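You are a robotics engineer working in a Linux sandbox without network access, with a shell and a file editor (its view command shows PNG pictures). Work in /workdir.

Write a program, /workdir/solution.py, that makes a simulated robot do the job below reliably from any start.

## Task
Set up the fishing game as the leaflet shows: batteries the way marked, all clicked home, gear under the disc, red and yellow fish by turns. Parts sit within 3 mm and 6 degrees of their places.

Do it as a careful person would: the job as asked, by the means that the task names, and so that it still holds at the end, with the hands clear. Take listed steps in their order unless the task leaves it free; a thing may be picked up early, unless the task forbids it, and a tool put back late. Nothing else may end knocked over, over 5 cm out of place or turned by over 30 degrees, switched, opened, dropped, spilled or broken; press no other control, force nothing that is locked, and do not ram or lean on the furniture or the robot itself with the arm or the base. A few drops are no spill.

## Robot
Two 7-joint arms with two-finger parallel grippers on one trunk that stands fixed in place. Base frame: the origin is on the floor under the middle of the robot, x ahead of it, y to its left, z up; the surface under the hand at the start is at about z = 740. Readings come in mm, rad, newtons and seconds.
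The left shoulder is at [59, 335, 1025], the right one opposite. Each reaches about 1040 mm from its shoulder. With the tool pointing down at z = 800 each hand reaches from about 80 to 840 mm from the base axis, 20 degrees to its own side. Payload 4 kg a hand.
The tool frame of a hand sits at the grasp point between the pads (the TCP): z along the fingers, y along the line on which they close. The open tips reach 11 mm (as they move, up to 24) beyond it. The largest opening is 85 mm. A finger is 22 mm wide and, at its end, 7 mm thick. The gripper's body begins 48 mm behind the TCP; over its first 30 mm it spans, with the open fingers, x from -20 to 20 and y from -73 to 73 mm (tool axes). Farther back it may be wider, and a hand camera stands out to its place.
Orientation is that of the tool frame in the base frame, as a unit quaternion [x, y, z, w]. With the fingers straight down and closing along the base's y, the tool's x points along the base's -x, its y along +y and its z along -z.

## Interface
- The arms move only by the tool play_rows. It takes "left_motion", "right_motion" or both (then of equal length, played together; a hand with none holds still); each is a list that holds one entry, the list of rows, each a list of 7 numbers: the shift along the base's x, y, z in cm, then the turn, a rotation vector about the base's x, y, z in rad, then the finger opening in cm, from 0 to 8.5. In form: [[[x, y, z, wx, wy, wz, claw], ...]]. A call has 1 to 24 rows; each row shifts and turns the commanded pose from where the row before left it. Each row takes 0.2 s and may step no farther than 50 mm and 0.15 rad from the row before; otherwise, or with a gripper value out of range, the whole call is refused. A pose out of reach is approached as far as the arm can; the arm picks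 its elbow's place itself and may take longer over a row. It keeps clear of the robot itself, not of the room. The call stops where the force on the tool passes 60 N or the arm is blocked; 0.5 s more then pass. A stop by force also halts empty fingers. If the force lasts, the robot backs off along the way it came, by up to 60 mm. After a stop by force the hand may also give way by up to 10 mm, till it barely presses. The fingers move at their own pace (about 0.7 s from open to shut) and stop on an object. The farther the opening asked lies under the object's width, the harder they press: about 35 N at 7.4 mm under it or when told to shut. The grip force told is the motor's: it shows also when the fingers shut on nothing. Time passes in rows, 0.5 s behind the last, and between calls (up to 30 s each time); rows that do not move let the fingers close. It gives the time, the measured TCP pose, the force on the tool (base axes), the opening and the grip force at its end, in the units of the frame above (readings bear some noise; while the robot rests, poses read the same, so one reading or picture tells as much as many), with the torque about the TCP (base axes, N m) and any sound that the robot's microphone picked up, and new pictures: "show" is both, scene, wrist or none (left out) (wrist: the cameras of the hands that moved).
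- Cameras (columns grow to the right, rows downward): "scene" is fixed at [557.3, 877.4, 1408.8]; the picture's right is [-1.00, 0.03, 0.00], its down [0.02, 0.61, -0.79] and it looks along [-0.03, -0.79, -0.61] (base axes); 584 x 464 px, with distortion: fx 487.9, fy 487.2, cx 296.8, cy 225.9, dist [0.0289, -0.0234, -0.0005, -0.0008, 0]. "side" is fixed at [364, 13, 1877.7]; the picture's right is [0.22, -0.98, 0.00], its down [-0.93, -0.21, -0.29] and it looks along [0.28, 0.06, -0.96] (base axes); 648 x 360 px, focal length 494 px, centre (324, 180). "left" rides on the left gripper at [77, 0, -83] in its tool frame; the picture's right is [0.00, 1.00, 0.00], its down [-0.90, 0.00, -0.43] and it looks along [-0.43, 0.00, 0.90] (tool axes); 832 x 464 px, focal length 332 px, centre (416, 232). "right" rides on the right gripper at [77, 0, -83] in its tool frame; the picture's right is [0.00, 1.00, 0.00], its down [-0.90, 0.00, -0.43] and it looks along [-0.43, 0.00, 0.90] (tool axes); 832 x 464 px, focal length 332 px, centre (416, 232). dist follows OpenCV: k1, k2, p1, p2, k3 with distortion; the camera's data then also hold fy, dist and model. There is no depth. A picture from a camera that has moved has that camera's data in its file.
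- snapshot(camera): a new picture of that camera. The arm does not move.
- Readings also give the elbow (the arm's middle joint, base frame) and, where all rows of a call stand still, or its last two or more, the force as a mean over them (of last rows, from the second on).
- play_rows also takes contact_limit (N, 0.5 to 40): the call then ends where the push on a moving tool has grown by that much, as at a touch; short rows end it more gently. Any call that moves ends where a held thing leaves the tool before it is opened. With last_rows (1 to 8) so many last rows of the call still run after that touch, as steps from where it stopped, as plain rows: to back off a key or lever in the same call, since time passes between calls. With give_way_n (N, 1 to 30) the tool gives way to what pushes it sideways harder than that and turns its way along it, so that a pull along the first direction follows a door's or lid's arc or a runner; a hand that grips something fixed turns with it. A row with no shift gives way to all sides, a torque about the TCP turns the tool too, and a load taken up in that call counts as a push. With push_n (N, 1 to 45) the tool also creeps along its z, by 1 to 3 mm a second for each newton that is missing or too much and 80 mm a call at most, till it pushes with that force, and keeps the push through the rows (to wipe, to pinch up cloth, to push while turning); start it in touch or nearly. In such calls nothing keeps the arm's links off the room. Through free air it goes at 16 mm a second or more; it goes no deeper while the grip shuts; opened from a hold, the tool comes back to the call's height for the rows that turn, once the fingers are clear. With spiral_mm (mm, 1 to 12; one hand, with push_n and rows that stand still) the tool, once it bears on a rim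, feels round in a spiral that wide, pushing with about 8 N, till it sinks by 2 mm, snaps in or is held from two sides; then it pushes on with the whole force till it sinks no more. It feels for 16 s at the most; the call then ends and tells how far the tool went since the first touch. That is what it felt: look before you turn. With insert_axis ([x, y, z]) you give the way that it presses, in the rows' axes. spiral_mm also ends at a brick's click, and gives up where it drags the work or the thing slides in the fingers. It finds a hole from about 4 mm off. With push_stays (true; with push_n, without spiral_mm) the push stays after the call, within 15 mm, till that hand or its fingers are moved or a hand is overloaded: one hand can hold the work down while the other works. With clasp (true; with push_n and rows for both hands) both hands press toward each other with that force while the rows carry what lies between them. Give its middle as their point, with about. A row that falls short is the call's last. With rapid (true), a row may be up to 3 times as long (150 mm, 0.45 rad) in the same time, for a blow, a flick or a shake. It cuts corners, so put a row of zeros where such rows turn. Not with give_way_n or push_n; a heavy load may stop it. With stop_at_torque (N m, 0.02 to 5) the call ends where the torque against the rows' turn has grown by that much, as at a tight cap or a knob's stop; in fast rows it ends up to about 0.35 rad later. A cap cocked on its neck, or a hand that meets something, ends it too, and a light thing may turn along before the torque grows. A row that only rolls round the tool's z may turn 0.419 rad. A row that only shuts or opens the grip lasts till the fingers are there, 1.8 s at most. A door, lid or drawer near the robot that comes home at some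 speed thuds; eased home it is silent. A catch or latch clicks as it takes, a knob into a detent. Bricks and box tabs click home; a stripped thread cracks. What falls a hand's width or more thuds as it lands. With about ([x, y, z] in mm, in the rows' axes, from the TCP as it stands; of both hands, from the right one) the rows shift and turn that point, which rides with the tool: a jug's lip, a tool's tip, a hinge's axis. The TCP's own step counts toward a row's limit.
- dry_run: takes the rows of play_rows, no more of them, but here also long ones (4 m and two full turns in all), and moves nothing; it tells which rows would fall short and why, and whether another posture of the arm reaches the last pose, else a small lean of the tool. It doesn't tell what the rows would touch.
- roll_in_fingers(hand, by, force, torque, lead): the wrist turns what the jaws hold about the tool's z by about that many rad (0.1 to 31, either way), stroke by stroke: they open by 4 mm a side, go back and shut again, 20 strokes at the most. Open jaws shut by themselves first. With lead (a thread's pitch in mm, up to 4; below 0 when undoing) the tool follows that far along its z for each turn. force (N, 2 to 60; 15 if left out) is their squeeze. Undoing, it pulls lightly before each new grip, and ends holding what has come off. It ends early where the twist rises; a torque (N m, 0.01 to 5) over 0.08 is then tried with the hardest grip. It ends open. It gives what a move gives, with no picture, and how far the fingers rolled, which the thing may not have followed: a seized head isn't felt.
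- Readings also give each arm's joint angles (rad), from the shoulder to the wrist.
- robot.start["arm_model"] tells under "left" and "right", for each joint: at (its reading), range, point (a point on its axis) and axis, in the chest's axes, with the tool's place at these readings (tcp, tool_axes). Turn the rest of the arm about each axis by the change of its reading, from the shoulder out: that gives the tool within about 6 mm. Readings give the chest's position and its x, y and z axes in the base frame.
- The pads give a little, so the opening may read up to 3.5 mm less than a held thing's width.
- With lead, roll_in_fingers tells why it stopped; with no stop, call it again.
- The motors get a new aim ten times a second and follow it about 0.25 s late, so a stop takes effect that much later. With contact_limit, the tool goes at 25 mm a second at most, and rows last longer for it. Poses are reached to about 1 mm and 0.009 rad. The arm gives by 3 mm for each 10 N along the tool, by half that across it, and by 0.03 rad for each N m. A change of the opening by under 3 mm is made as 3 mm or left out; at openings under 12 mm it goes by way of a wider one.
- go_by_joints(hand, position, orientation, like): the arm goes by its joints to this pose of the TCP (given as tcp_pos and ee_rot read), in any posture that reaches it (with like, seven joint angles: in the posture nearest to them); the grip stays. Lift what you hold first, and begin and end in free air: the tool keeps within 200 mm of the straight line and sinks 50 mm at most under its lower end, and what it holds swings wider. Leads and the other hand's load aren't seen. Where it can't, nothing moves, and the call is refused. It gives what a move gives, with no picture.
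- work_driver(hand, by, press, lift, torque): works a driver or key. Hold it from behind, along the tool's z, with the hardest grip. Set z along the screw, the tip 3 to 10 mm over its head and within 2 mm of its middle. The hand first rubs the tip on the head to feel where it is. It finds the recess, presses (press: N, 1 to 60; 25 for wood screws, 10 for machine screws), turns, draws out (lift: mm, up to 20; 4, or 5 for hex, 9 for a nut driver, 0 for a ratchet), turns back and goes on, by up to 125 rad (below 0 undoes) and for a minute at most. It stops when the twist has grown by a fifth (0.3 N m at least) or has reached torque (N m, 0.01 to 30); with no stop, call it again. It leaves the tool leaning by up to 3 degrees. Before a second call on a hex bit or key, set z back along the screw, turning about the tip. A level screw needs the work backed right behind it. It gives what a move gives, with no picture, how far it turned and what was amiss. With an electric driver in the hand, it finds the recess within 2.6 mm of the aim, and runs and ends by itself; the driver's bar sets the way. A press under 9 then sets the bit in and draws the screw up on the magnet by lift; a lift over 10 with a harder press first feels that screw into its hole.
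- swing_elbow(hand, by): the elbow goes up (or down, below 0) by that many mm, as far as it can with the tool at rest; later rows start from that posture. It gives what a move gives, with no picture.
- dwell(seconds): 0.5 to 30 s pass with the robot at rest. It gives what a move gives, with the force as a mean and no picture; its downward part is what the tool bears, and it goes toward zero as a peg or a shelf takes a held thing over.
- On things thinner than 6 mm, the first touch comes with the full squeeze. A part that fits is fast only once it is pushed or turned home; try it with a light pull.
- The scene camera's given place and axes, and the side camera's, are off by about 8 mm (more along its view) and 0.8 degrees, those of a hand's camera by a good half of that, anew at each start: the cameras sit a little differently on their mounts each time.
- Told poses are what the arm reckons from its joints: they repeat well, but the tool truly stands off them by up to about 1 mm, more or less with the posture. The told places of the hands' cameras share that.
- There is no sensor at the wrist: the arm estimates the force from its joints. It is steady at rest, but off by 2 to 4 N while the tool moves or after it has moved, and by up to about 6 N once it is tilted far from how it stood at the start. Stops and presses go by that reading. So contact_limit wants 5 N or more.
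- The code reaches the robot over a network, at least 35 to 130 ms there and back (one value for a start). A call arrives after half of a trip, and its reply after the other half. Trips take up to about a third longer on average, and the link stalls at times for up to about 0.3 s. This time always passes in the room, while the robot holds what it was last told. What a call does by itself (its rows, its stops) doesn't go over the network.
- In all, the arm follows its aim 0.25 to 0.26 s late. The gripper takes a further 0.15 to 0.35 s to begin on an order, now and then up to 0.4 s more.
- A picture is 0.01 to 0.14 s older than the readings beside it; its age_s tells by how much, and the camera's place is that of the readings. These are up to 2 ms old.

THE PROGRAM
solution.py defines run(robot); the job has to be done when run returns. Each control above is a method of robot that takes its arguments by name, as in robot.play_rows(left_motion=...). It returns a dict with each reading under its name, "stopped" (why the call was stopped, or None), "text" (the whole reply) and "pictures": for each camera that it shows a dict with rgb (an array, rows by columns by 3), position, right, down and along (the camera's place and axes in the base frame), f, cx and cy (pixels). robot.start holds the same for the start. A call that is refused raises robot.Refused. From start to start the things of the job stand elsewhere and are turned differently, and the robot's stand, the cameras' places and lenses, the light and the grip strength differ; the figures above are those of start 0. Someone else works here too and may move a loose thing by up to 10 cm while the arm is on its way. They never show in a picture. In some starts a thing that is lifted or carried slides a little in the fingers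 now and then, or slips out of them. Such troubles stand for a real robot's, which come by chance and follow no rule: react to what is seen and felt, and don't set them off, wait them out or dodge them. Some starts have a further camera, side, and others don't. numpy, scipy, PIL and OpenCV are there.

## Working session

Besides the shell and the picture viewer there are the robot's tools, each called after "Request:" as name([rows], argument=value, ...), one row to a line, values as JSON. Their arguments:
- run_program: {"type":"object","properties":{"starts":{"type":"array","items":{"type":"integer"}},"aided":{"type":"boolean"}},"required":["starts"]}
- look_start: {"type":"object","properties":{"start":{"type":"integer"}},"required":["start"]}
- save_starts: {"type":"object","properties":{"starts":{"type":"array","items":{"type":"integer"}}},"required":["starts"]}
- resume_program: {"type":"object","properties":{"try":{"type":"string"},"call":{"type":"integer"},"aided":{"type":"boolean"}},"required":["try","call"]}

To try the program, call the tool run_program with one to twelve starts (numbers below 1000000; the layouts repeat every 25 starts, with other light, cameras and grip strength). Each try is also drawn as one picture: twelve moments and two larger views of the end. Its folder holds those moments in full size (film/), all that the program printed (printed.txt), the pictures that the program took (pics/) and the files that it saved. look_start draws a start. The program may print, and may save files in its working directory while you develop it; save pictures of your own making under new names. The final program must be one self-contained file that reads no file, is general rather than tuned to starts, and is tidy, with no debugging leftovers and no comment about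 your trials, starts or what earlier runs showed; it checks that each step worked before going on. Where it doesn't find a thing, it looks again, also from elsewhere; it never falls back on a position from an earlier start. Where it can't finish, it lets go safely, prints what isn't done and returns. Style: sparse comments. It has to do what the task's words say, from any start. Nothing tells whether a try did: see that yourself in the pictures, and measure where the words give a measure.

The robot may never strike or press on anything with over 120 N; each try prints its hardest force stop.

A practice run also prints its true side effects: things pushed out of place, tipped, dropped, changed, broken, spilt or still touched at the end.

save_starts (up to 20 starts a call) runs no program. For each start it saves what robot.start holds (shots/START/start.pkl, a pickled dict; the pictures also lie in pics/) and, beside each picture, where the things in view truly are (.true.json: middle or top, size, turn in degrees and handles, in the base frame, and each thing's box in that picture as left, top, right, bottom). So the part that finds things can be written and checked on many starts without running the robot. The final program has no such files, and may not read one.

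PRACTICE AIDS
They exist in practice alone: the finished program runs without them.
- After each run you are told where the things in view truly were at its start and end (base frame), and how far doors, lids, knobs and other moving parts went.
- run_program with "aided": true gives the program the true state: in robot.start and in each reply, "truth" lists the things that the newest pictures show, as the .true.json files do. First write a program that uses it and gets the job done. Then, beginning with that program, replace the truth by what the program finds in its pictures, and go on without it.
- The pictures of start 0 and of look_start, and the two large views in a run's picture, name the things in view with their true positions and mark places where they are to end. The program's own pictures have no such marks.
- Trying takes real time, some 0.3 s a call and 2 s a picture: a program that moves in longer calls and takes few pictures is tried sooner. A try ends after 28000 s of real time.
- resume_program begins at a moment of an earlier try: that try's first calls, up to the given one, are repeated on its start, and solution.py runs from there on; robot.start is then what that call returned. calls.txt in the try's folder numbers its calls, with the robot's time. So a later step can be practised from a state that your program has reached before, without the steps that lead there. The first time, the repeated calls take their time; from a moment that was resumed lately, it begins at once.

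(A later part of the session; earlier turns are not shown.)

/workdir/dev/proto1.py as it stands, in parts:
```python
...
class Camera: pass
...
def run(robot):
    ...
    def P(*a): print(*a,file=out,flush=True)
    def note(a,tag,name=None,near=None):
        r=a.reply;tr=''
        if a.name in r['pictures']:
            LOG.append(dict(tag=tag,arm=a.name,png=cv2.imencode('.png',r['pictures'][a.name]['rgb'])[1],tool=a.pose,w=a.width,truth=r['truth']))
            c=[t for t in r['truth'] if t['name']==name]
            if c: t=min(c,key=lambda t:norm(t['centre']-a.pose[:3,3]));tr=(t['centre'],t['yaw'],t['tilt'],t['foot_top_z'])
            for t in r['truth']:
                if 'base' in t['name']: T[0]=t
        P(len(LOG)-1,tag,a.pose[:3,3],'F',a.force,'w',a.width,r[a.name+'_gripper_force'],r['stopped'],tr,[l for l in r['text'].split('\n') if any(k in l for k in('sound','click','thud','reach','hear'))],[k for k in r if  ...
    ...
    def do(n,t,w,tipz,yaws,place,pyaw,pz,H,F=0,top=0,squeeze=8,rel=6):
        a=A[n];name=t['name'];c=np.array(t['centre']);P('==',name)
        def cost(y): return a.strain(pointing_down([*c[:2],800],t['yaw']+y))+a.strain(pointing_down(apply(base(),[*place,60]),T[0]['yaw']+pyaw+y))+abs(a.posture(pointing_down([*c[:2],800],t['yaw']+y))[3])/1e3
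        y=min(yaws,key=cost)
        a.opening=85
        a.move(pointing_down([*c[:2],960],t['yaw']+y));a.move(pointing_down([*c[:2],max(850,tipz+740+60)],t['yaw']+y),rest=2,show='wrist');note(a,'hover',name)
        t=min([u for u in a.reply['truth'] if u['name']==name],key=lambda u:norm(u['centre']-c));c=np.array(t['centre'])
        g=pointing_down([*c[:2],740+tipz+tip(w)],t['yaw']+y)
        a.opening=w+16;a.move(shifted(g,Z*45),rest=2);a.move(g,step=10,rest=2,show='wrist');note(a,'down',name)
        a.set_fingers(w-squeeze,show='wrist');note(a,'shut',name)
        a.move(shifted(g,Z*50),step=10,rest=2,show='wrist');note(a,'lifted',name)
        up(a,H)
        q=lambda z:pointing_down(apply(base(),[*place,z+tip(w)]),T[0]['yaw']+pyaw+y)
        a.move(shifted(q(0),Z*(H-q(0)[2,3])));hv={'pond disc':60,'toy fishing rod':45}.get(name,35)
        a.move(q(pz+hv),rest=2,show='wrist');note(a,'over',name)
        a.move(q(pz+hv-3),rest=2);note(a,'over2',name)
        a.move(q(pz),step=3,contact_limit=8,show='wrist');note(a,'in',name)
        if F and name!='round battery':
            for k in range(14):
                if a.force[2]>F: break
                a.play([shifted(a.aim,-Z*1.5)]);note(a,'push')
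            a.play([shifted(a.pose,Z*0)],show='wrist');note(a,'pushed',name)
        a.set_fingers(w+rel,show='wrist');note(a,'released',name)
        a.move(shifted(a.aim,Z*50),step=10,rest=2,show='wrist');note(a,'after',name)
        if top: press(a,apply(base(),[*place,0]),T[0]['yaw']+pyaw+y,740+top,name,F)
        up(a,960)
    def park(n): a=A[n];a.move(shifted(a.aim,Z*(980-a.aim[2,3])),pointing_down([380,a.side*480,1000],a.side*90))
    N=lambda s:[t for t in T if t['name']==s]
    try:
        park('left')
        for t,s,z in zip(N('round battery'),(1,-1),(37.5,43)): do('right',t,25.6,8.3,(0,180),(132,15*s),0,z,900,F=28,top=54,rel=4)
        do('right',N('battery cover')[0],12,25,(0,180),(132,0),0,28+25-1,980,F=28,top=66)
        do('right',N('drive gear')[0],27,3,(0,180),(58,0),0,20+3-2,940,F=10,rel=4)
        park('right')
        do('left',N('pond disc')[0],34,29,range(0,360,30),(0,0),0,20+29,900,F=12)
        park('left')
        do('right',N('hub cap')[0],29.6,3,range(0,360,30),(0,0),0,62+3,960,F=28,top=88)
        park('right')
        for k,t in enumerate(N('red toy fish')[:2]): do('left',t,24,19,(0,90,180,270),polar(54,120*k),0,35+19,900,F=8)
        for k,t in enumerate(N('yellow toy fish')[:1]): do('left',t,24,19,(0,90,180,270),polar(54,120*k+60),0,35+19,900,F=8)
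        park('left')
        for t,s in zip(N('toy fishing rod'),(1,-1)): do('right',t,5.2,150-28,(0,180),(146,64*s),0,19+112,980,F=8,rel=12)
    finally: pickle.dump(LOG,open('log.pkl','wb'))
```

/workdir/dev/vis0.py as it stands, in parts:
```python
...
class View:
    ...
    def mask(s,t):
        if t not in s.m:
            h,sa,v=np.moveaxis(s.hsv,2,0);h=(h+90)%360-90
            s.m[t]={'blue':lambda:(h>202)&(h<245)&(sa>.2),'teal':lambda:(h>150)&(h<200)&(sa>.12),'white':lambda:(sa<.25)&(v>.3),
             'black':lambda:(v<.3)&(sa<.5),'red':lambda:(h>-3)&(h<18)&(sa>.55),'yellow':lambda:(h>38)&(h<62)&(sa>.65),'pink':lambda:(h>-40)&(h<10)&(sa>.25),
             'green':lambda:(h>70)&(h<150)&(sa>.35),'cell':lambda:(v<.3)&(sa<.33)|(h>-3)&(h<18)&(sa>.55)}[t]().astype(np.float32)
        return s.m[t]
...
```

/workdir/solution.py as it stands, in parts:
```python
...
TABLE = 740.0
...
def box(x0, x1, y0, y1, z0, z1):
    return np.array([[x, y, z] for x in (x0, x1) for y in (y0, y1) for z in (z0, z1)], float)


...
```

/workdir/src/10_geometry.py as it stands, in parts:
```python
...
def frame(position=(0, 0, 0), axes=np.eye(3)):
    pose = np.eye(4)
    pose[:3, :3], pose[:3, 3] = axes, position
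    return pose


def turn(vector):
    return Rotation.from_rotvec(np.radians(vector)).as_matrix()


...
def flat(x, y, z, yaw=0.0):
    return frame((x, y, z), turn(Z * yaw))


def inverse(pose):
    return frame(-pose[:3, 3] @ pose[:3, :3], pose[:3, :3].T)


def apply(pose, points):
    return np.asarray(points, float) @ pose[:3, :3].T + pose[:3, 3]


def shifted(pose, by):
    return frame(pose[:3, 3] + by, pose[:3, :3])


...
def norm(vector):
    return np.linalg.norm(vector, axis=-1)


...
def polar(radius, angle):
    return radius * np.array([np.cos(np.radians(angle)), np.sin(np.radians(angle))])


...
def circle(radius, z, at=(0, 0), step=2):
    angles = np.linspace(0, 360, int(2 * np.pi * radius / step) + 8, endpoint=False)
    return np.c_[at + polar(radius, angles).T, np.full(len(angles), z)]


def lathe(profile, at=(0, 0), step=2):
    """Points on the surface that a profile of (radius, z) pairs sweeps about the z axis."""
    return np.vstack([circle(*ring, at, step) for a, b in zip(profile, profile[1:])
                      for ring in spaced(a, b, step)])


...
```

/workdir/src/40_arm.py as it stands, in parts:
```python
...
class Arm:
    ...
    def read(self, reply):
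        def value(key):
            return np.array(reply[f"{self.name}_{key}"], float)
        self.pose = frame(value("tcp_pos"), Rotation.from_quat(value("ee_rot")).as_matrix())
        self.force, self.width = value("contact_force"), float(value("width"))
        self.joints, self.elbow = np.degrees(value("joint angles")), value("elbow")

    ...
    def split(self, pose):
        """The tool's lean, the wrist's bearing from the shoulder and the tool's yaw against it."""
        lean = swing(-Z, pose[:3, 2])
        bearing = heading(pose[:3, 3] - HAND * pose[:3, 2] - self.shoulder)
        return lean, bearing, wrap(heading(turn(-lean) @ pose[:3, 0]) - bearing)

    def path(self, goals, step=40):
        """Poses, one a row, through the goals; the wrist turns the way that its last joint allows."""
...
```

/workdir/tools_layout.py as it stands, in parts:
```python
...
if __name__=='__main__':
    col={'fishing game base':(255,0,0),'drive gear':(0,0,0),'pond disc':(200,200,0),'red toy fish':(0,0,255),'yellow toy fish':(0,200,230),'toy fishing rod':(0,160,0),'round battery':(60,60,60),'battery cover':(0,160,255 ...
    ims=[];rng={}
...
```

View /workdir/tmp/a.png

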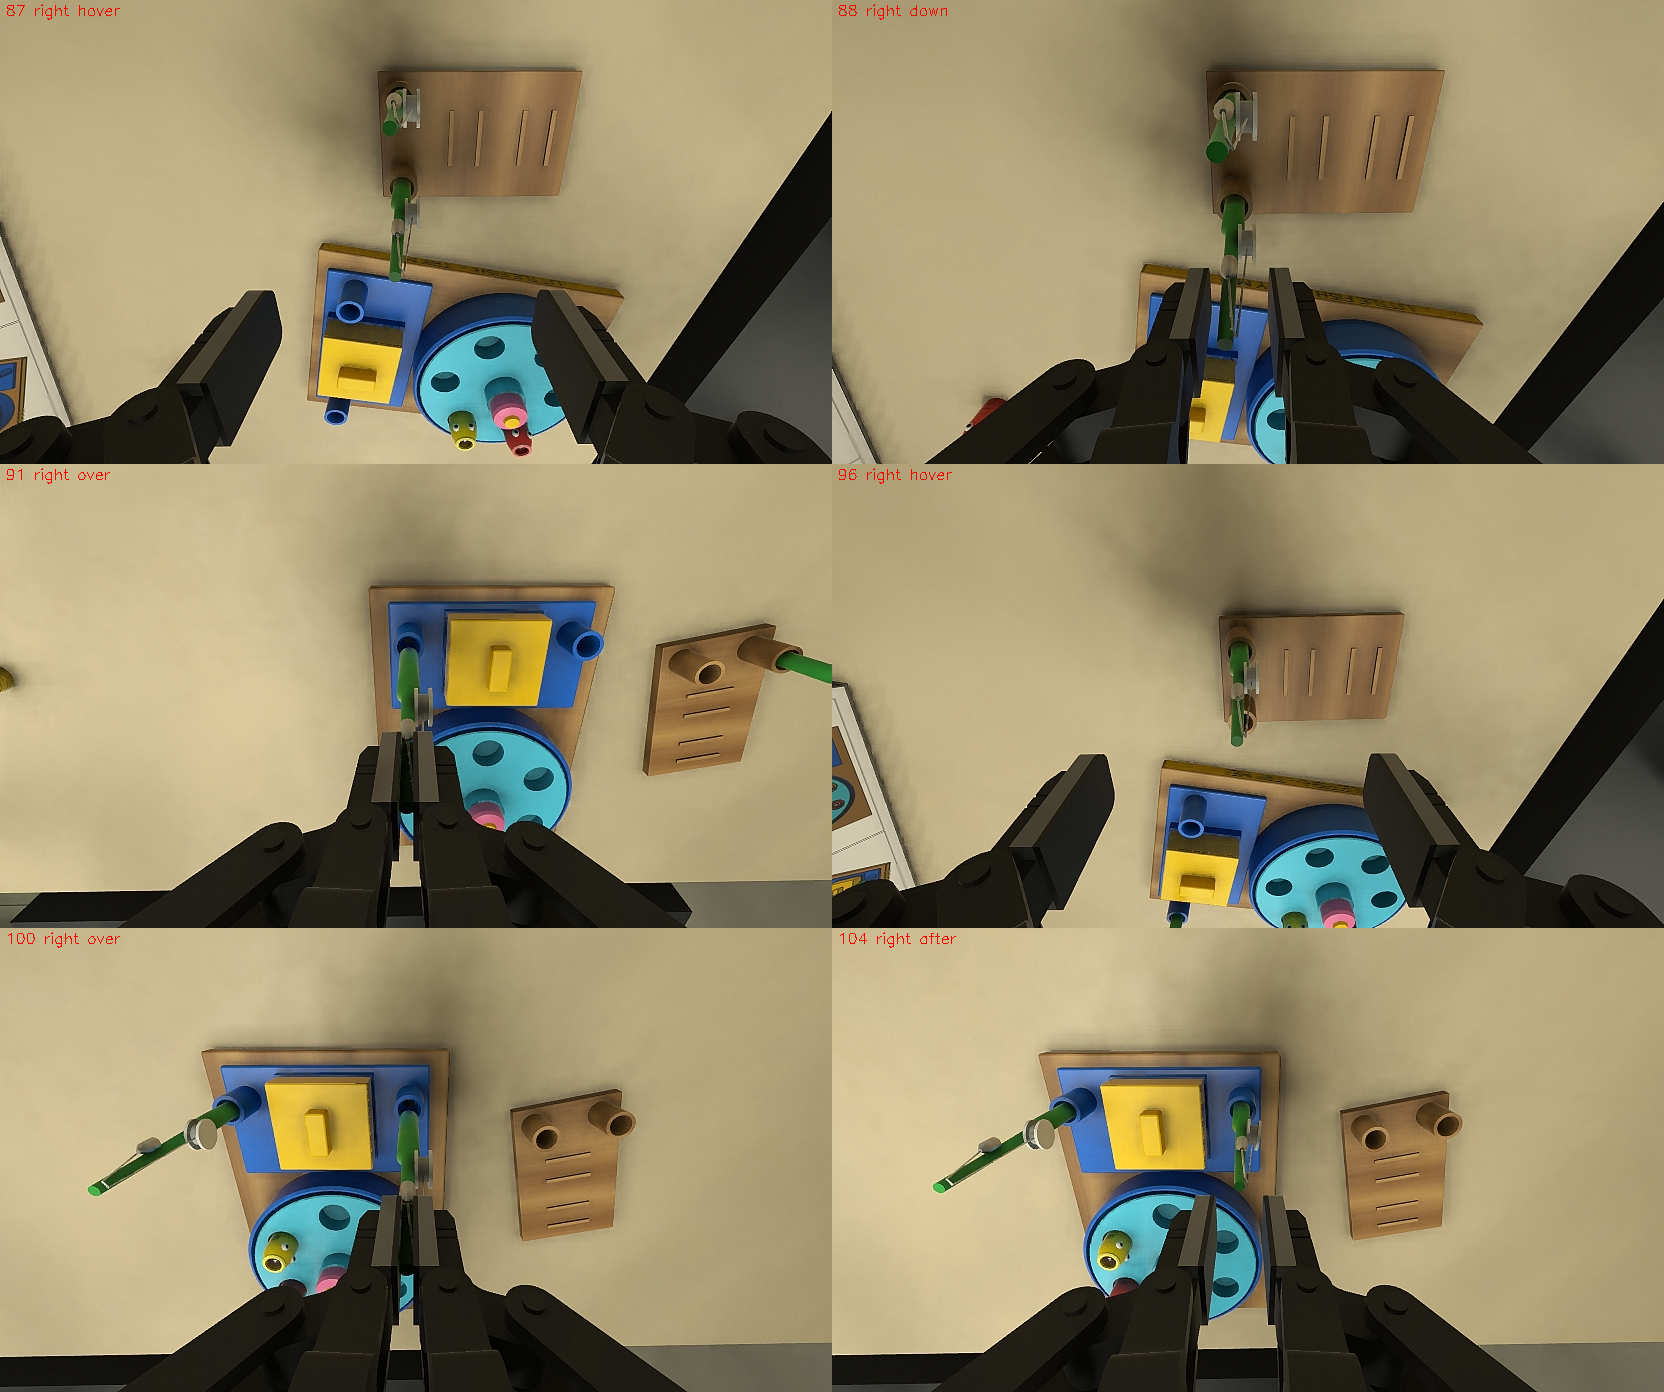

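```bash
cd /workdir && sed -i '1a sys.path.insert(0,".")' dev/tones.py && python3 dev/tones.py
```

```text
(no output)
```

View /workdir/tmp/a.png

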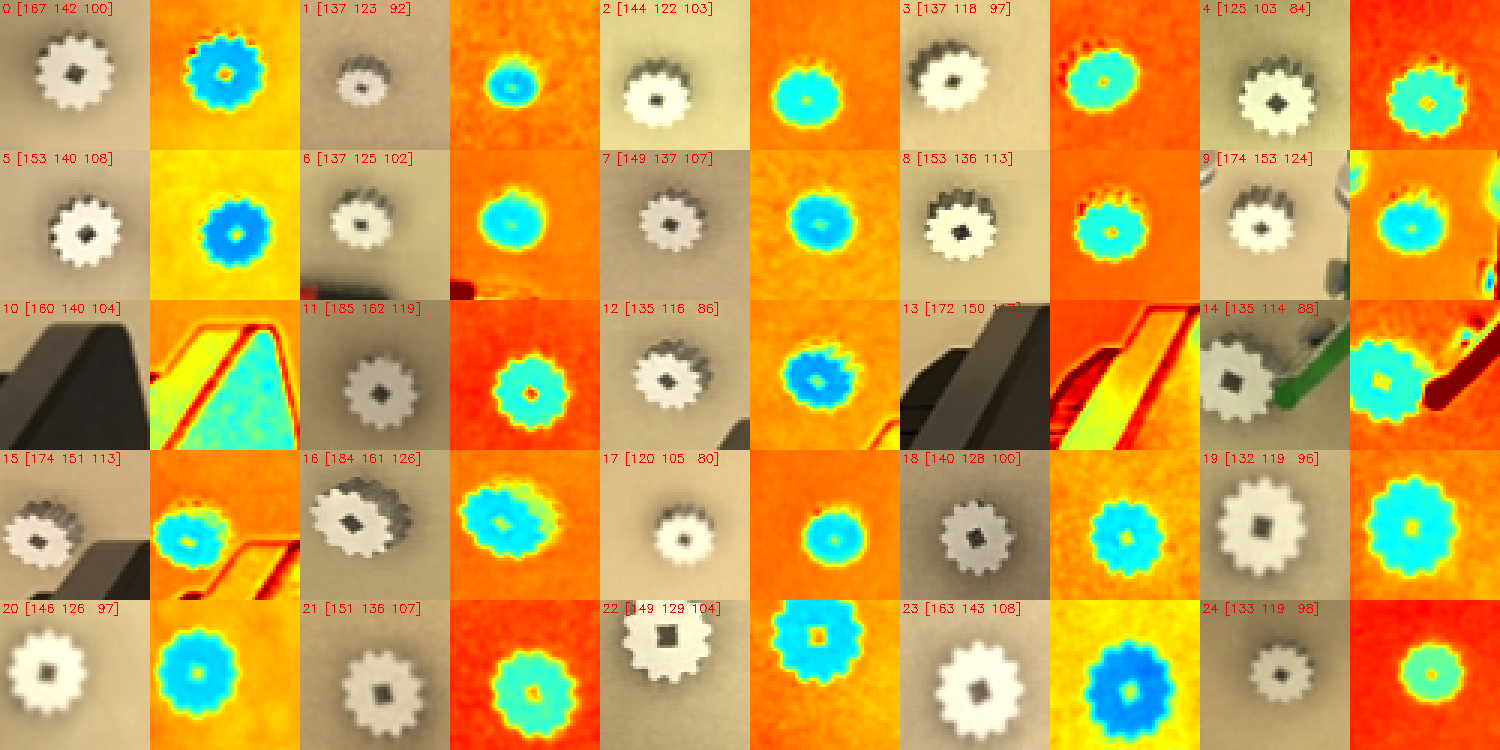

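```bash
cd /workdir && cat > src/20_parts.py <<'E'
# ---------------------------------------------------------------- shapes

PLAIN, WOOD, PALE, BLACK, RED, PINK, YELLOW, GREEN, TEAL, BLUE, HOLE, ANY = range(12)
UPRIGHT, ON_SIDE, ON_EDGE, UPSIDE_DOWN = (turn(v) for v in (0 * X, 90 * Y, -90 * X, 180 * X))


@dataclass(eq=False)
class Kind:
    """Convex pieces with their tones, in the order in which they cover each other from above.

    Marks are rings (radius, z, folds, phase) whose light and dark tell the turn about z.
    Grips are (point, closing directions, width, how far the tips reach past the point, cost).
    """
    name: str
    count: int
    tone: int
    pieces: list
    rests: tuple = (UPRIGHT,)
    round: bool = True
    period: float = 360
    marks: tuple = ()
    grips: tuple = ()
    unseen: tuple = ()

    def __post_init__(self):
        self.skin = np.vstack([points for points, _ in self.pieces] + list(self.unseen))
        self.pieces = [(corners(points), tone) for points, tone in self.pieces]
        self.hull = corners(self.skin)
        self.middle = (self.hull.min(0) + self.hull.max(0)) / 2 * (Z if self.round else 1)
        self.radius = norm(self.hull - self.middle).max()
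        self.tones = sorted({tone for _, tone in self.pieces if tone < HOLE})

    def resting(self, axes, place, floor):
        """The pose with these axes whose middle is over the place and whose foot is on the floor."""
        x, y = place[:2] - (axes @ self.middle)[:2]
        return frame((x, y, floor - (self.hull @ axes[2]).min()), axes)


def corners(points):
    return points[ConvexHull(points, qhull_options="QJ").vertices]


def fish(colour, tone):
    body = lathe([(0, 0), (10.5, 0), (11.1, 4), (11.7, 10), (12, 18), (12, 26), (10.7, 33), (8.5, 38), (7, 40), (0, 40)])
    return Kind(f"{colour} fish", 3, tone, [(body, tone), (circle(6.5, 40), HOLE)],
                (UPRIGHT, turn(88 * Y)), marks=[(12.2, 27, 0, -90)], grips=[((0, 0, 24), None, 24, 6, 0)])


SOCKETS = [(146, 64), (146, -64)]
BASE = Kind("base", 1, BLUE, [
    (box(-98, 182, -95, 95, 0, 14), ANY),
    (np.vstack([box(80.3, 171.7, -79.7, 79.7, 14, 19), box(81.2, 170.8, -78.8, 78.8, 20, 20)]), BLUE),
    (lathe([(81.9, 14), (81.9, 46), (80.3, 48), (77, 48)]), BLUE),
    (box(97, 167, -35, 35, 20, 28), ANY),
    *[(box(x, x + 4.3, -31.5, 31.5, 20, 44), ANY) for x in (102, 157.7)],
    *[(box(102, 162, y - 1.5, y + 1.5, 20, 36), ANY) for y in (-30, 0, 30)],
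    *[(lathe([(10.9, 20), (10.9, 50), (7, 50)], at), BLUE) for at in SOCKETS],
    (lathe([(11, 20), (11, 32), (5, 32)]), ANY), (circle(11, 32), PALE),
    (lathe([(5, 32), (5, 70), (3.2, 73), (0, 73)]), ANY), (box(55, 61, -3, 3, 20, 31), ANY)],
    round=False, unseen=[lathe([(0, 20), (77, 20)])])
HOLDER = Kind("holder", 1, WOOD, [
    (box(-45, 45, -70, 70, 0, 10), WOOD),
    *[(lathe([(10, 10), (10, 40), (7, 40)], (x, 51)), ANY) for x in (-28, 28)]], round=False)
LEAFLET = Kind("leaflet", 1, PALE, [(box(0, 300, -200, 200, 0, 2) @ turn(-55 * Y).T, PALE)], round=False)
BATTERY = Kind("battery", 2, RED, [
    (lathe([(0, -24), (12.8, -24), (12.8, 9)]), BLACK), (lathe([(12.8, 9), (12.8, 24), (0, 24)]), RED)],
    (ON_SIDE, UPRIGHT), grips=[((0, 0, 0), None, 25.6, 4, 0), ((0, 0, 1), [Z, -Z], 50, 6, 3)])
COVER = Kind("cover", 1, YELLOW, [
    (box(-32.8, 32.8, -35, 35, 0, 23), YELLOW), (box(-15.5, 15.5, -7, 7, 23, 36), YELLOW)],
    (UPRIGHT, ON_SIDE, ON_EDGE, UPSIDE_DOWN), round=False, period=180,
    grips=[((0, 0, 30), [Y, -Y], 14, 4.5, 0), ((0, 0, 14), [X, -X], 65.6, 8, 2), ((0, 0, 14), [Y, -Y], 70, 8, 2)])
GEAR = Kind("gear", 1, PALE, [
    (lathe([(0, 0), (13.5, 0), (13.5, 11), (0, 11)]), ANY), (circle(12.9, 11), PALE),
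    (box(-3.25, 3.25, -3.25, 3.25, 11, 11), HOLE)],
    period=90, marks=[(3.9, 11, 4, 0)], grips=[((0, 0, 7), None, 26.7, 4, 0)])
DISC = Kind("disc", 1, TEAL, [
    (lathe([(0, 8.5), (75, 8.5), (75, 27), (17, 27)]), TEAL),
    *[(circle(13, 27, polar(54, angle)), HOLE) for angle in range(0, 360, 60)],
    (lathe([(17, 27), (17, 41), (0, 41)]), TEAL), (circle(5.3, 41), HOLE)],
    period=60, marks=[(54, 27, 6, 30)], grips=[((0, 0, 35), None, 34, 5.5, 0)],
    unseen=[lathe([(75, 0), (75, 8.5)])])
CAP = Kind("hub cap", 1, PINK, [
    (lathe([(0, 0), (14.8, 0), (14.8, 12.5), (7, 15)]), PINK), (lathe([(6.4, 15), (6.4, 17.5), (0, 18)]), YELLOW)],
    (UPRIGHT, ON_SIDE, UPSIDE_DOWN), grips=[((0, 0, 7), None, 29.7, 4, 0)])
ROD = Kind("rod", 2, GREEN, [
    (lathe([(0, 0), (5.9, 0), (5.9, 62), (3.35, 66)]), GREEN), (lathe([(3.35, 66), (2.3, 140), (0, 140)]), GREEN),
    (lathe([(0, 3), (9, 3), (9, 11), (0, 11)]) @ turn(90 * X).T + 73 * Z, ANY),
    (lathe([(3.5, 100), (3.5, 110)], (5, 0)), ANY)],
    (UPRIGHT, ON_EDGE), grips=[((0, 0, 128), None, 5.4, 14, 0), ((0, 0, 50), None, 11.8, 4, 2)])
RED_FISH, YELLOW_FISH = fish("red", RED), fish("yellow", YELLOW)
KINDS = [BASE, DISC, HOLDER, COVER, BATTERY, CAP, RED_FISH, YELLOW_FISH, ROD, GEAR]


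def tip_reach(width):
    return np.sqrt(57.15 ** 2 - (width / 2 - 5.3) ** 2) - 32.7


def both_sides(pieces):
    return [points * (1, side, 1) for points in pieces for side in (1, -1)]


def pads(width):
    y, z = width / 2, tip_reach(width)
    return both_sides([np.vstack([box(-11, 11, y, y + 6.1, z - 37.5, z - 3.5, 4),
                                  box(-8.2, 8.2, y, y + 6.1, z, z, 3)])])


def fingers(width):
    y, z = width / 2, tip_reach(width)
    return pads(width) + both_sides([box(-8, 8, y + 5, y + 13, z - 42, z - 7, 4),
                                     box(-14, 14, y + 1, y + 24, z - 55, z - 34, 7),
                                     box(-18, 18, y - 6, y + 42, z - 62, z - 46, 8)])


WRIST = np.vstack([box(-20, 20, -70, 70, -100, -48, 10), box(65, 100, -20, 20, -115, -77, 10),
                   box(-62, -37, -18, 18, -122, -78, 10), box(35, 80, -46, 46, -185, -120, 10),
                   lathe([(38, -85), (38, -135), (46, -140), (46, -355)], step=14)])


E
cat > src/30_vision.py <<'E'
# ---------------------------------------------------------------- pictures

FOCAL, CENTRE, SHAPE = 331.5, np.array([415.5, 231.5]), (464, 832)
TABLE_COLOUR = 0.55 * np.array([1.14, 1, 0.76], np.float32)


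def sample(image, uv):
    spots = uv.reshape(len(uv), -1, 2).astype(np.float32)
    return cv2.remap(image, spots, None, cv2.INTER_LINEAR).reshape(uv.shape[:-1] + image.shape[2:])


def grown(mask, pixels):
    return cv2.dilate(mask.astype(np.uint8), np.ones((2 * pixels + 1,) * 2, np.uint8)) > 0


def fill(canvas, uv, value):
    hull = cv2.convexHull(np.round(16 * np.clip(uv, -9000, 9000)).astype(np.int32))
    cv2.fillConvexPoly(canvas, hull, int(value), shift=4)


class Camera:
    def __init__(self):
        self.mount = frame((76.9, 0, -83), turn(-25.49 * Y) @ turn(90 * Z))
        self.gain = None


class View:
    """A hand camera's picture, balanced on the table's colour and sorted into tones."""

    def __init__(self, camera, rgb, tool, width):
        self.camera, self.tool, self.width = camera, tool, width
        self.clear = ~grown(self.paint([(points, ANY) for points in fingers(width)], tool), 3)
        if camera.gain is None:
            uv = self.project(box(280, 700, -550, 450, TABLE, TABLE, 10))
            uv = uv[sample(self.clear.astype(np.float32), uv) == 1]
            camera.gain = TABLE_COLOUR / np.median(sample(rgb, uv), 0).astype(np.float32)
        self.rgb = (rgb + np.float32(0.5)) * camera.gain
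        tint = np.log(cv2.resize(self.rgb, None, fx=1 / 8, fy=1 / 8, interpolation=cv2.INTER_AREA) / TABLE_COLOUR)
        lit = tint[..., 1] > -0.9
        tint -= tint[..., 1:2]
        table = (lit & (norm(tint) < 0.13))[..., None].astype(np.float32)
        mean = cv2.GaussianBlur(np.dstack([tint * table, table]), (0, 0), 7)
        self.rgb *= cv2.resize(np.exp(-mean[..., :3] / (mean[..., 3:] + 0.05)), SHAPE[::-1])
        hue, vivid, value = cv2.split(cv2.cvtColor(cv2.GaussianBlur(self.rgb, (0, 0), 0.7), cv2.COLOR_RGB2HSV))
        hue = (hue + 90) % 360 - 90

        def band(low, high, least):
            return (hue > low) & (hue <= high) & (vivid > least)
        rules = {RED: band(-3, 18, 0.55), PINK: band(-40, 10, 0.3), YELLOW: band(38, 64, 0.63),
                 GREEN: band(68, 150, 0.33), TEAL: band(150, 201, 0.2), BLUE: band(201, 245, 0.33),
                 BLACK: (value < 0.27) & (vivid < 0.33), PALE: vivid < 0.24, WOOD: band(18, 36, 0.44)}
        self.tones = np.select(list(rules.values()), list(rules), PLAIN).astype(np.uint8)

    @property
    def pose(self):
        return self.tool @ self.camera.mount

    def project(self, points, pose=None):
        seen = apply(inverse(self.pose if pose is None else pose), points)
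        return seen[..., :2] / np.maximum(seen[..., 2:], 5) * FOCAL + CENTRE

    def ground(self, uv, z):
        """Where the rays of these pixels meet the height z."""
        slopes = (np.asarray(uv) - CENTRE) / FOCAL
        rays = slopes @ self.pose[:3, :2].T + self.pose[:3, 2]
        return self.pose[:3, 3] + rays * (z - self.pose[2, 3]) / np.minimum(rays[..., 2:], -0.01)

    def paint(self, pieces, pose, corner=(0, 0), scale=1, shape=SHAPE):
        canvas = np.zeros(shape, np.uint8)
        from_below = (self.pose[:3, 3] - pose[:3, 3]) @ pose[:3, 2] < 0
        for points, tone in pieces[::-1 if from_below else 1]:
            fill(canvas, (self.project(apply(pose, points)) - corner) * scale, tone)
        return canvas

    def depths(self, points):
        """A coarse depth picture of the points."""
        depth = np.full(np.floor_divide(SHAPE, 4), 9999, np.float32)
        cells = (self.project(points) // 4).astype(int)[:, ::-1]
        inside = ((cells >= 0) & (cells < depth.shape)).all(1)
        np.minimum.at(depth, tuple(cells[inside].T), norm(points[inside] - self.pose[:3, 3]).astype(np.float32))
        return cv2.erode(depth, np.ones((3, 3), np.uint8))

    def outline(self, pieces, pose, clear):
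        """Points of the pieces that lie on a visible edge, with their pixels, normals and tones."""
        found = []
        for points, tone in pieces:
            if tone == ANY:
                continue
            uv = self.project(apply(pose, points))
            order = cv2.convexHull(uv.astype(np.float32), returnPoints=False)[:, 0]
            order = np.r_[order, order[0]]
            sides = np.diff(uv[order], axis=0)
            lengths = np.r_[0, np.cumsum(norm(sides))]
            along = np.arange(1, lengths[-1], np.clip(lengths[-1] / 150, 1.5, 20))
            side = sides[np.searchsorted(lengths, along) - 1]
            spots = np.column_stack([np.interp(along, lengths, values) for values in points[order].T])
            found.append(np.c_[spots, side[:, ::-1] * (1, -1) / norm(side)[:, None], np.full(len(side), tone)])
        points, normals, tones = np.split(np.vstack(found), [3, 5], axis=1)
        uv = self.project(apply(pose, points))
        across = np.round(uv[:, None] + normals[:, None] * np.array([-1.5, 2, 4])[:, None])
        same = sample(self.paint(pieces, pose), across) == tones
        keep = (same == (True, False, False)).all(1) & sample(clear.astype(np.uint8), across).all(1)
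        return points[keep], uv[keep], normals[keep], tones[keep]

    def edges(self, pieces, pose, clear, reach):
        """The outline's points that have an edge within reach, those edges, and their share."""
        points, uv, normals, tones = self.outline(pieces, pose, clear)
        if not len(points):
            return points, uv, normals, 0

        def across(steps):
            return uv[:, None] + normals[:, None] * steps[:, None]
        steps = np.arange(-reach - 3, reach + 3.1, 0.5)
        inside = np.where(tones == HOLE, -4 * np.log(sample(self.rgb, across(steps)).mean(2) + 0.03),
                          sample(self.tones, np.round(across(steps))) == tones)
        drop = cv2.filter2D(inside, -1, -np.sign(np.arange(-6.0, 7))[None] / 6)
        hidden = 1 - sample(clear.astype(np.uint8), np.round(across(steps)))
        drop = (drop * (1 - cv2.dilate(hidden, np.ones((1, 9), np.uint8))))[:, 6:-6]
        best = np.argmax(drop * (1 - np.abs(steps[6:-6]) / (4 * reach)), 1)
        found = drop[np.arange(len(best)), best] > 0.45
        uv = uv + normals * steps[6 + best, None]
        for _ in range(2):
            colours = sample(self.rgb, across(np.arange(-3, 3.1, 0.5)))
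            outer = colours[:, -2:].mean(1, keepdims=True)
            contrast = colours[:, :2].mean(1, keepdims=True) - outer
            part = ((colours - outer) * contrast).sum(2) / ((contrast ** 2).sum(2) + 1e-6)
            uv = uv + normals * 7.5 * (np.clip(part, 0.2, 0.8)[:, 2:-2].mean(1, keepdims=True) - 0.5)
        return points[found], uv[found], normals[found], found.mean()


def fit(sights, poses_for, spread, reaches):
    """The changes, each within about its spread, that lay outlines on the pictures' edges.

    Sights are (view, pieces, clear pixels, weight); poses_for(changes) gives a pose for each.
    """
    spread = np.asarray(spread, float)
    change = np.zeros(len(spread))
    for reach in reaches:
        edges = [view.edges(pieces, pose, clear, reach)
                 for (view, pieces, clear, _), pose in zip(sights, poses_for(change))]
        trust = np.concatenate([np.full(len(found[0]), 75 * sight[3] / max(len(found[0]), 30))
                                for sight, found in zip(sights, edges)])

        def gaps(trial):
            return np.concatenate([((sight[0].project(apply(pose, points)) - uv) * normals).sum(1)
                                   for sight, pose, (points, uv, normals, _) in zip(sights, poses_for(trial), edges)])
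        gap = gaps(change)
        slopes = np.column_stack([(gaps(change + step) - gap) / 0.01 for step in 0.01 * np.eye(len(spread))])
        step = np.zeros(len(spread))
        for softness in (2, 3, 5, 5):
            weighted = slopes.T * trust / (1 + ((gap + slopes @ step) * softness / reach) ** 2)
            step = -np.linalg.solve(weighted @ slopes + np.diag(spread ** -2), weighted @ gap + change / spread ** 2)
        change += step
    return change


def likeness(view, kind, pose, tones, clear, slack=0.0):
    """How well the picture shows the kind within slack mm of the pose: the match, the part in sight, the pose."""
    middle = apply(pose, kind.middle)
    uv = view.project(apply(pose, kind.hull))
    low, high = np.maximum(uv.min(0), -300), np.minimum(uv.max(0), np.add(SHAPE[::-1], 300))
    if (high - low < 4).any():
        return 0, 0, pose
    scale = min(1, (150 if kind.radius > 60 else 40) / np.sqrt(np.prod(high - low)))
    play = int(np.ceil(slack * scale * FOCAL / norm(middle - view.pose[:3, 3])))
    corner, size = np.floor(low) - 4 / scale, ((high - low) * scale).astype(int) + 10
    model = view.paint(kind.pieces, pose, corner, scale, size[::-1])
    shrink = np.c_[scale * np.eye(2), play - scale * corner]
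    tones, clear = (cv2.warpAffine(image.astype(np.uint8), shrink, size + 2 * play, flags=cv2.INTER_NEAREST)
                    for image in (tones, clear))

    def overlap(image, stencil):
        return cv2.matchTemplate((image * clear).astype(np.float32), stencil.astype(np.float32), cv2.TM_CCORR)
    body = (model > 0) & (model < HOLE)
    in_sight = overlap(1, body)
    spill = overlap(np.isin(tones, kind.tones), grown(model, 3) & (model == 0))
    hits = sum(overlap(tones == tone, model == tone) for tone in kind.tones)
    match = hits / (np.maximum(in_sight, 0.3 * body.sum()) + spill + 1)
    row, column = np.unravel_index(match.argmax(), match.shape)
    place = view.ground(view.project(middle) + (np.array([column, row]) - play) / scale, middle[2])
    return match[row, column], in_sight[row, column] / (body.sum() + 1), shifted(pose, place - middle)


E
cat > dev/off.py <<'E'
import sys,pickle,glob,time
sys.path.insert(0,'.')
for f in sorted(glob.glob('src/*.py')): exec(compile(open(f).read(),f,'exec'))
np.set_printoptions(precision=2,suppress=True,linewidth=200)
PAL=np.array([[90,90,90],[40,90,150],[255,255,255],[0,0,0],[0,0,255],[200,100,255],[0,230,255],[0,200,0],[200,200,0],[255,60,0],[128,0,128],[160,160,160]],np.uint8)
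def load(run):
    return pickle.load(open(f'runs/{run}/log.pkl','rb'))
def mk(l,cams):
    rgb=cv2.imdecode(l['png'],1);v=View(cams[l['arm']],rgb,l['tool'],l['w']);v.raw=rgb;v.l=l;return v
NAMES={'fishing game base':BASE,'drive gear':GEAR,'pond disc':DISC,'red toy fish':RED_FISH,'yellow toy fish':YELLOW_FISH,'toy fishing rod':ROD,'round battery':BATTERY,'battery cover':COVER,'hub cap':CAP,'parts holder':HOLDER}
def true_pose(t):
    k=NAMES[t['name']];P=flat(*t['centre'][:2],t['foot_top_z'][0],t['yaw'])
    if k is BASE: P=P@flat(-42,0,0)
    if k is ROD: P=P@flat(0,2.5,0)
    if k is BATTERY: P=flat(*t['centre'],t['yaw'])@frame((-1,0,0),ON_SIDE)
    return k,P
def overlay(v,items,sc=2,crop=None,reach=3):
    im=cv2.resize(v.raw,None,fx=sc,fy=sc,interpolation=cv2.INTER_CUBIC)[...,::-1].copy()
    for pieces,pose,*c in items:
        clear=c[0] if c else v.clear
        for p,t in pieces:
            if t==ANY: cv2.polylines(im,[cv2.convexHull(np.round(np.clip((v.project(apply(pose,p))+.5)*sc-.5,-9000,9000)).astype(np.int32))],True,(255,0,255),1)
        for uv,col in((v.outline(pieces,pose,clear)[1],(0,255,0)),(v.edges(pieces,pose,clear,reach)[1],(255,255,255))):
            for p in np.round((uv+.5)*sc-.5).astype(int):
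                if 0<=p[0]<im.shape[1] and 0<=p[1]<im.shape[0]: im[p[1],p[0]]=col
    if crop is not None: im=cv2.getRectSubPix(im,(int(crop[2]*sc),int(crop[3]*sc)),(float(crop[0]*sc),float(crop[1]*sc)))
    return im
def sheet(ims,c=None,out='tmp/a.png'):
    h,w=max(i.shape[0] for i in ims),max(i.shape[1] for i in ims);c=c or max(1,min(len(ims),1750//w))
    ims=[cv2.copyMakeBorder(i,0,h-i.shape[0],0,w-i.shape[1],0) for i in ims]
    while len(ims)%c: ims.append(ims[0]*0)
    cv2.imwrite(out,np.vstack([np.hstack(ims[i:i+c]) for i in range(0,len(ims),c)]))
E
cat > tmp/t.py <<'E'
exec(open('dev/off.py').read())
for k in KINDS: print(k.name,len(k.skin),[len(p) for p,_ in k.pieces],len(k.hull))
ims=[]
for run,idx in(('007_start0',(1,11,15,18)),('007_start7',(0,4,5,9)),('007_start23',(1,3,12,14)),('008_start8',(0,4,19,34,53,40,44,82))):
    L=load(run);cams={n:Camera() for n in('left','right')}
    for i in idx:
        t=time.time();v=mk(L[i],cams);t=time.time()-t
        im=PAL[v.tones];im[~v.clear]=im[~v.clear]//2+[0,60,0];ims.append(cv2.resize(im,None,fx=.5,fy=.5,interpolation=cv2.INTER_NEAREST))
print(t);sheet(ims)
E
python3 tmp/t.py
```

```text
base 62282 [202, 178, 1564, 120, 83, 83, 84, 84, 84, 214, 214, 160, 42, 161, 31] 409
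disc 14723 [1149, 48, 48, 48, 48, 48, 48, 256, 24] 1226
holder 8904 [178, 196, 196] 187
cover 4492 [158, 73] 143
battery 1738 [266, 205] 302
hub cap 1092 [375, 141] 308
red fish 1460 [856, 28] 855
yellow fish 1460 [856, 28] 855
rod 2171 [192, 243, 156, 66] 163
gear 887 [212, 48, 15] 229
0.022521495819091797
```

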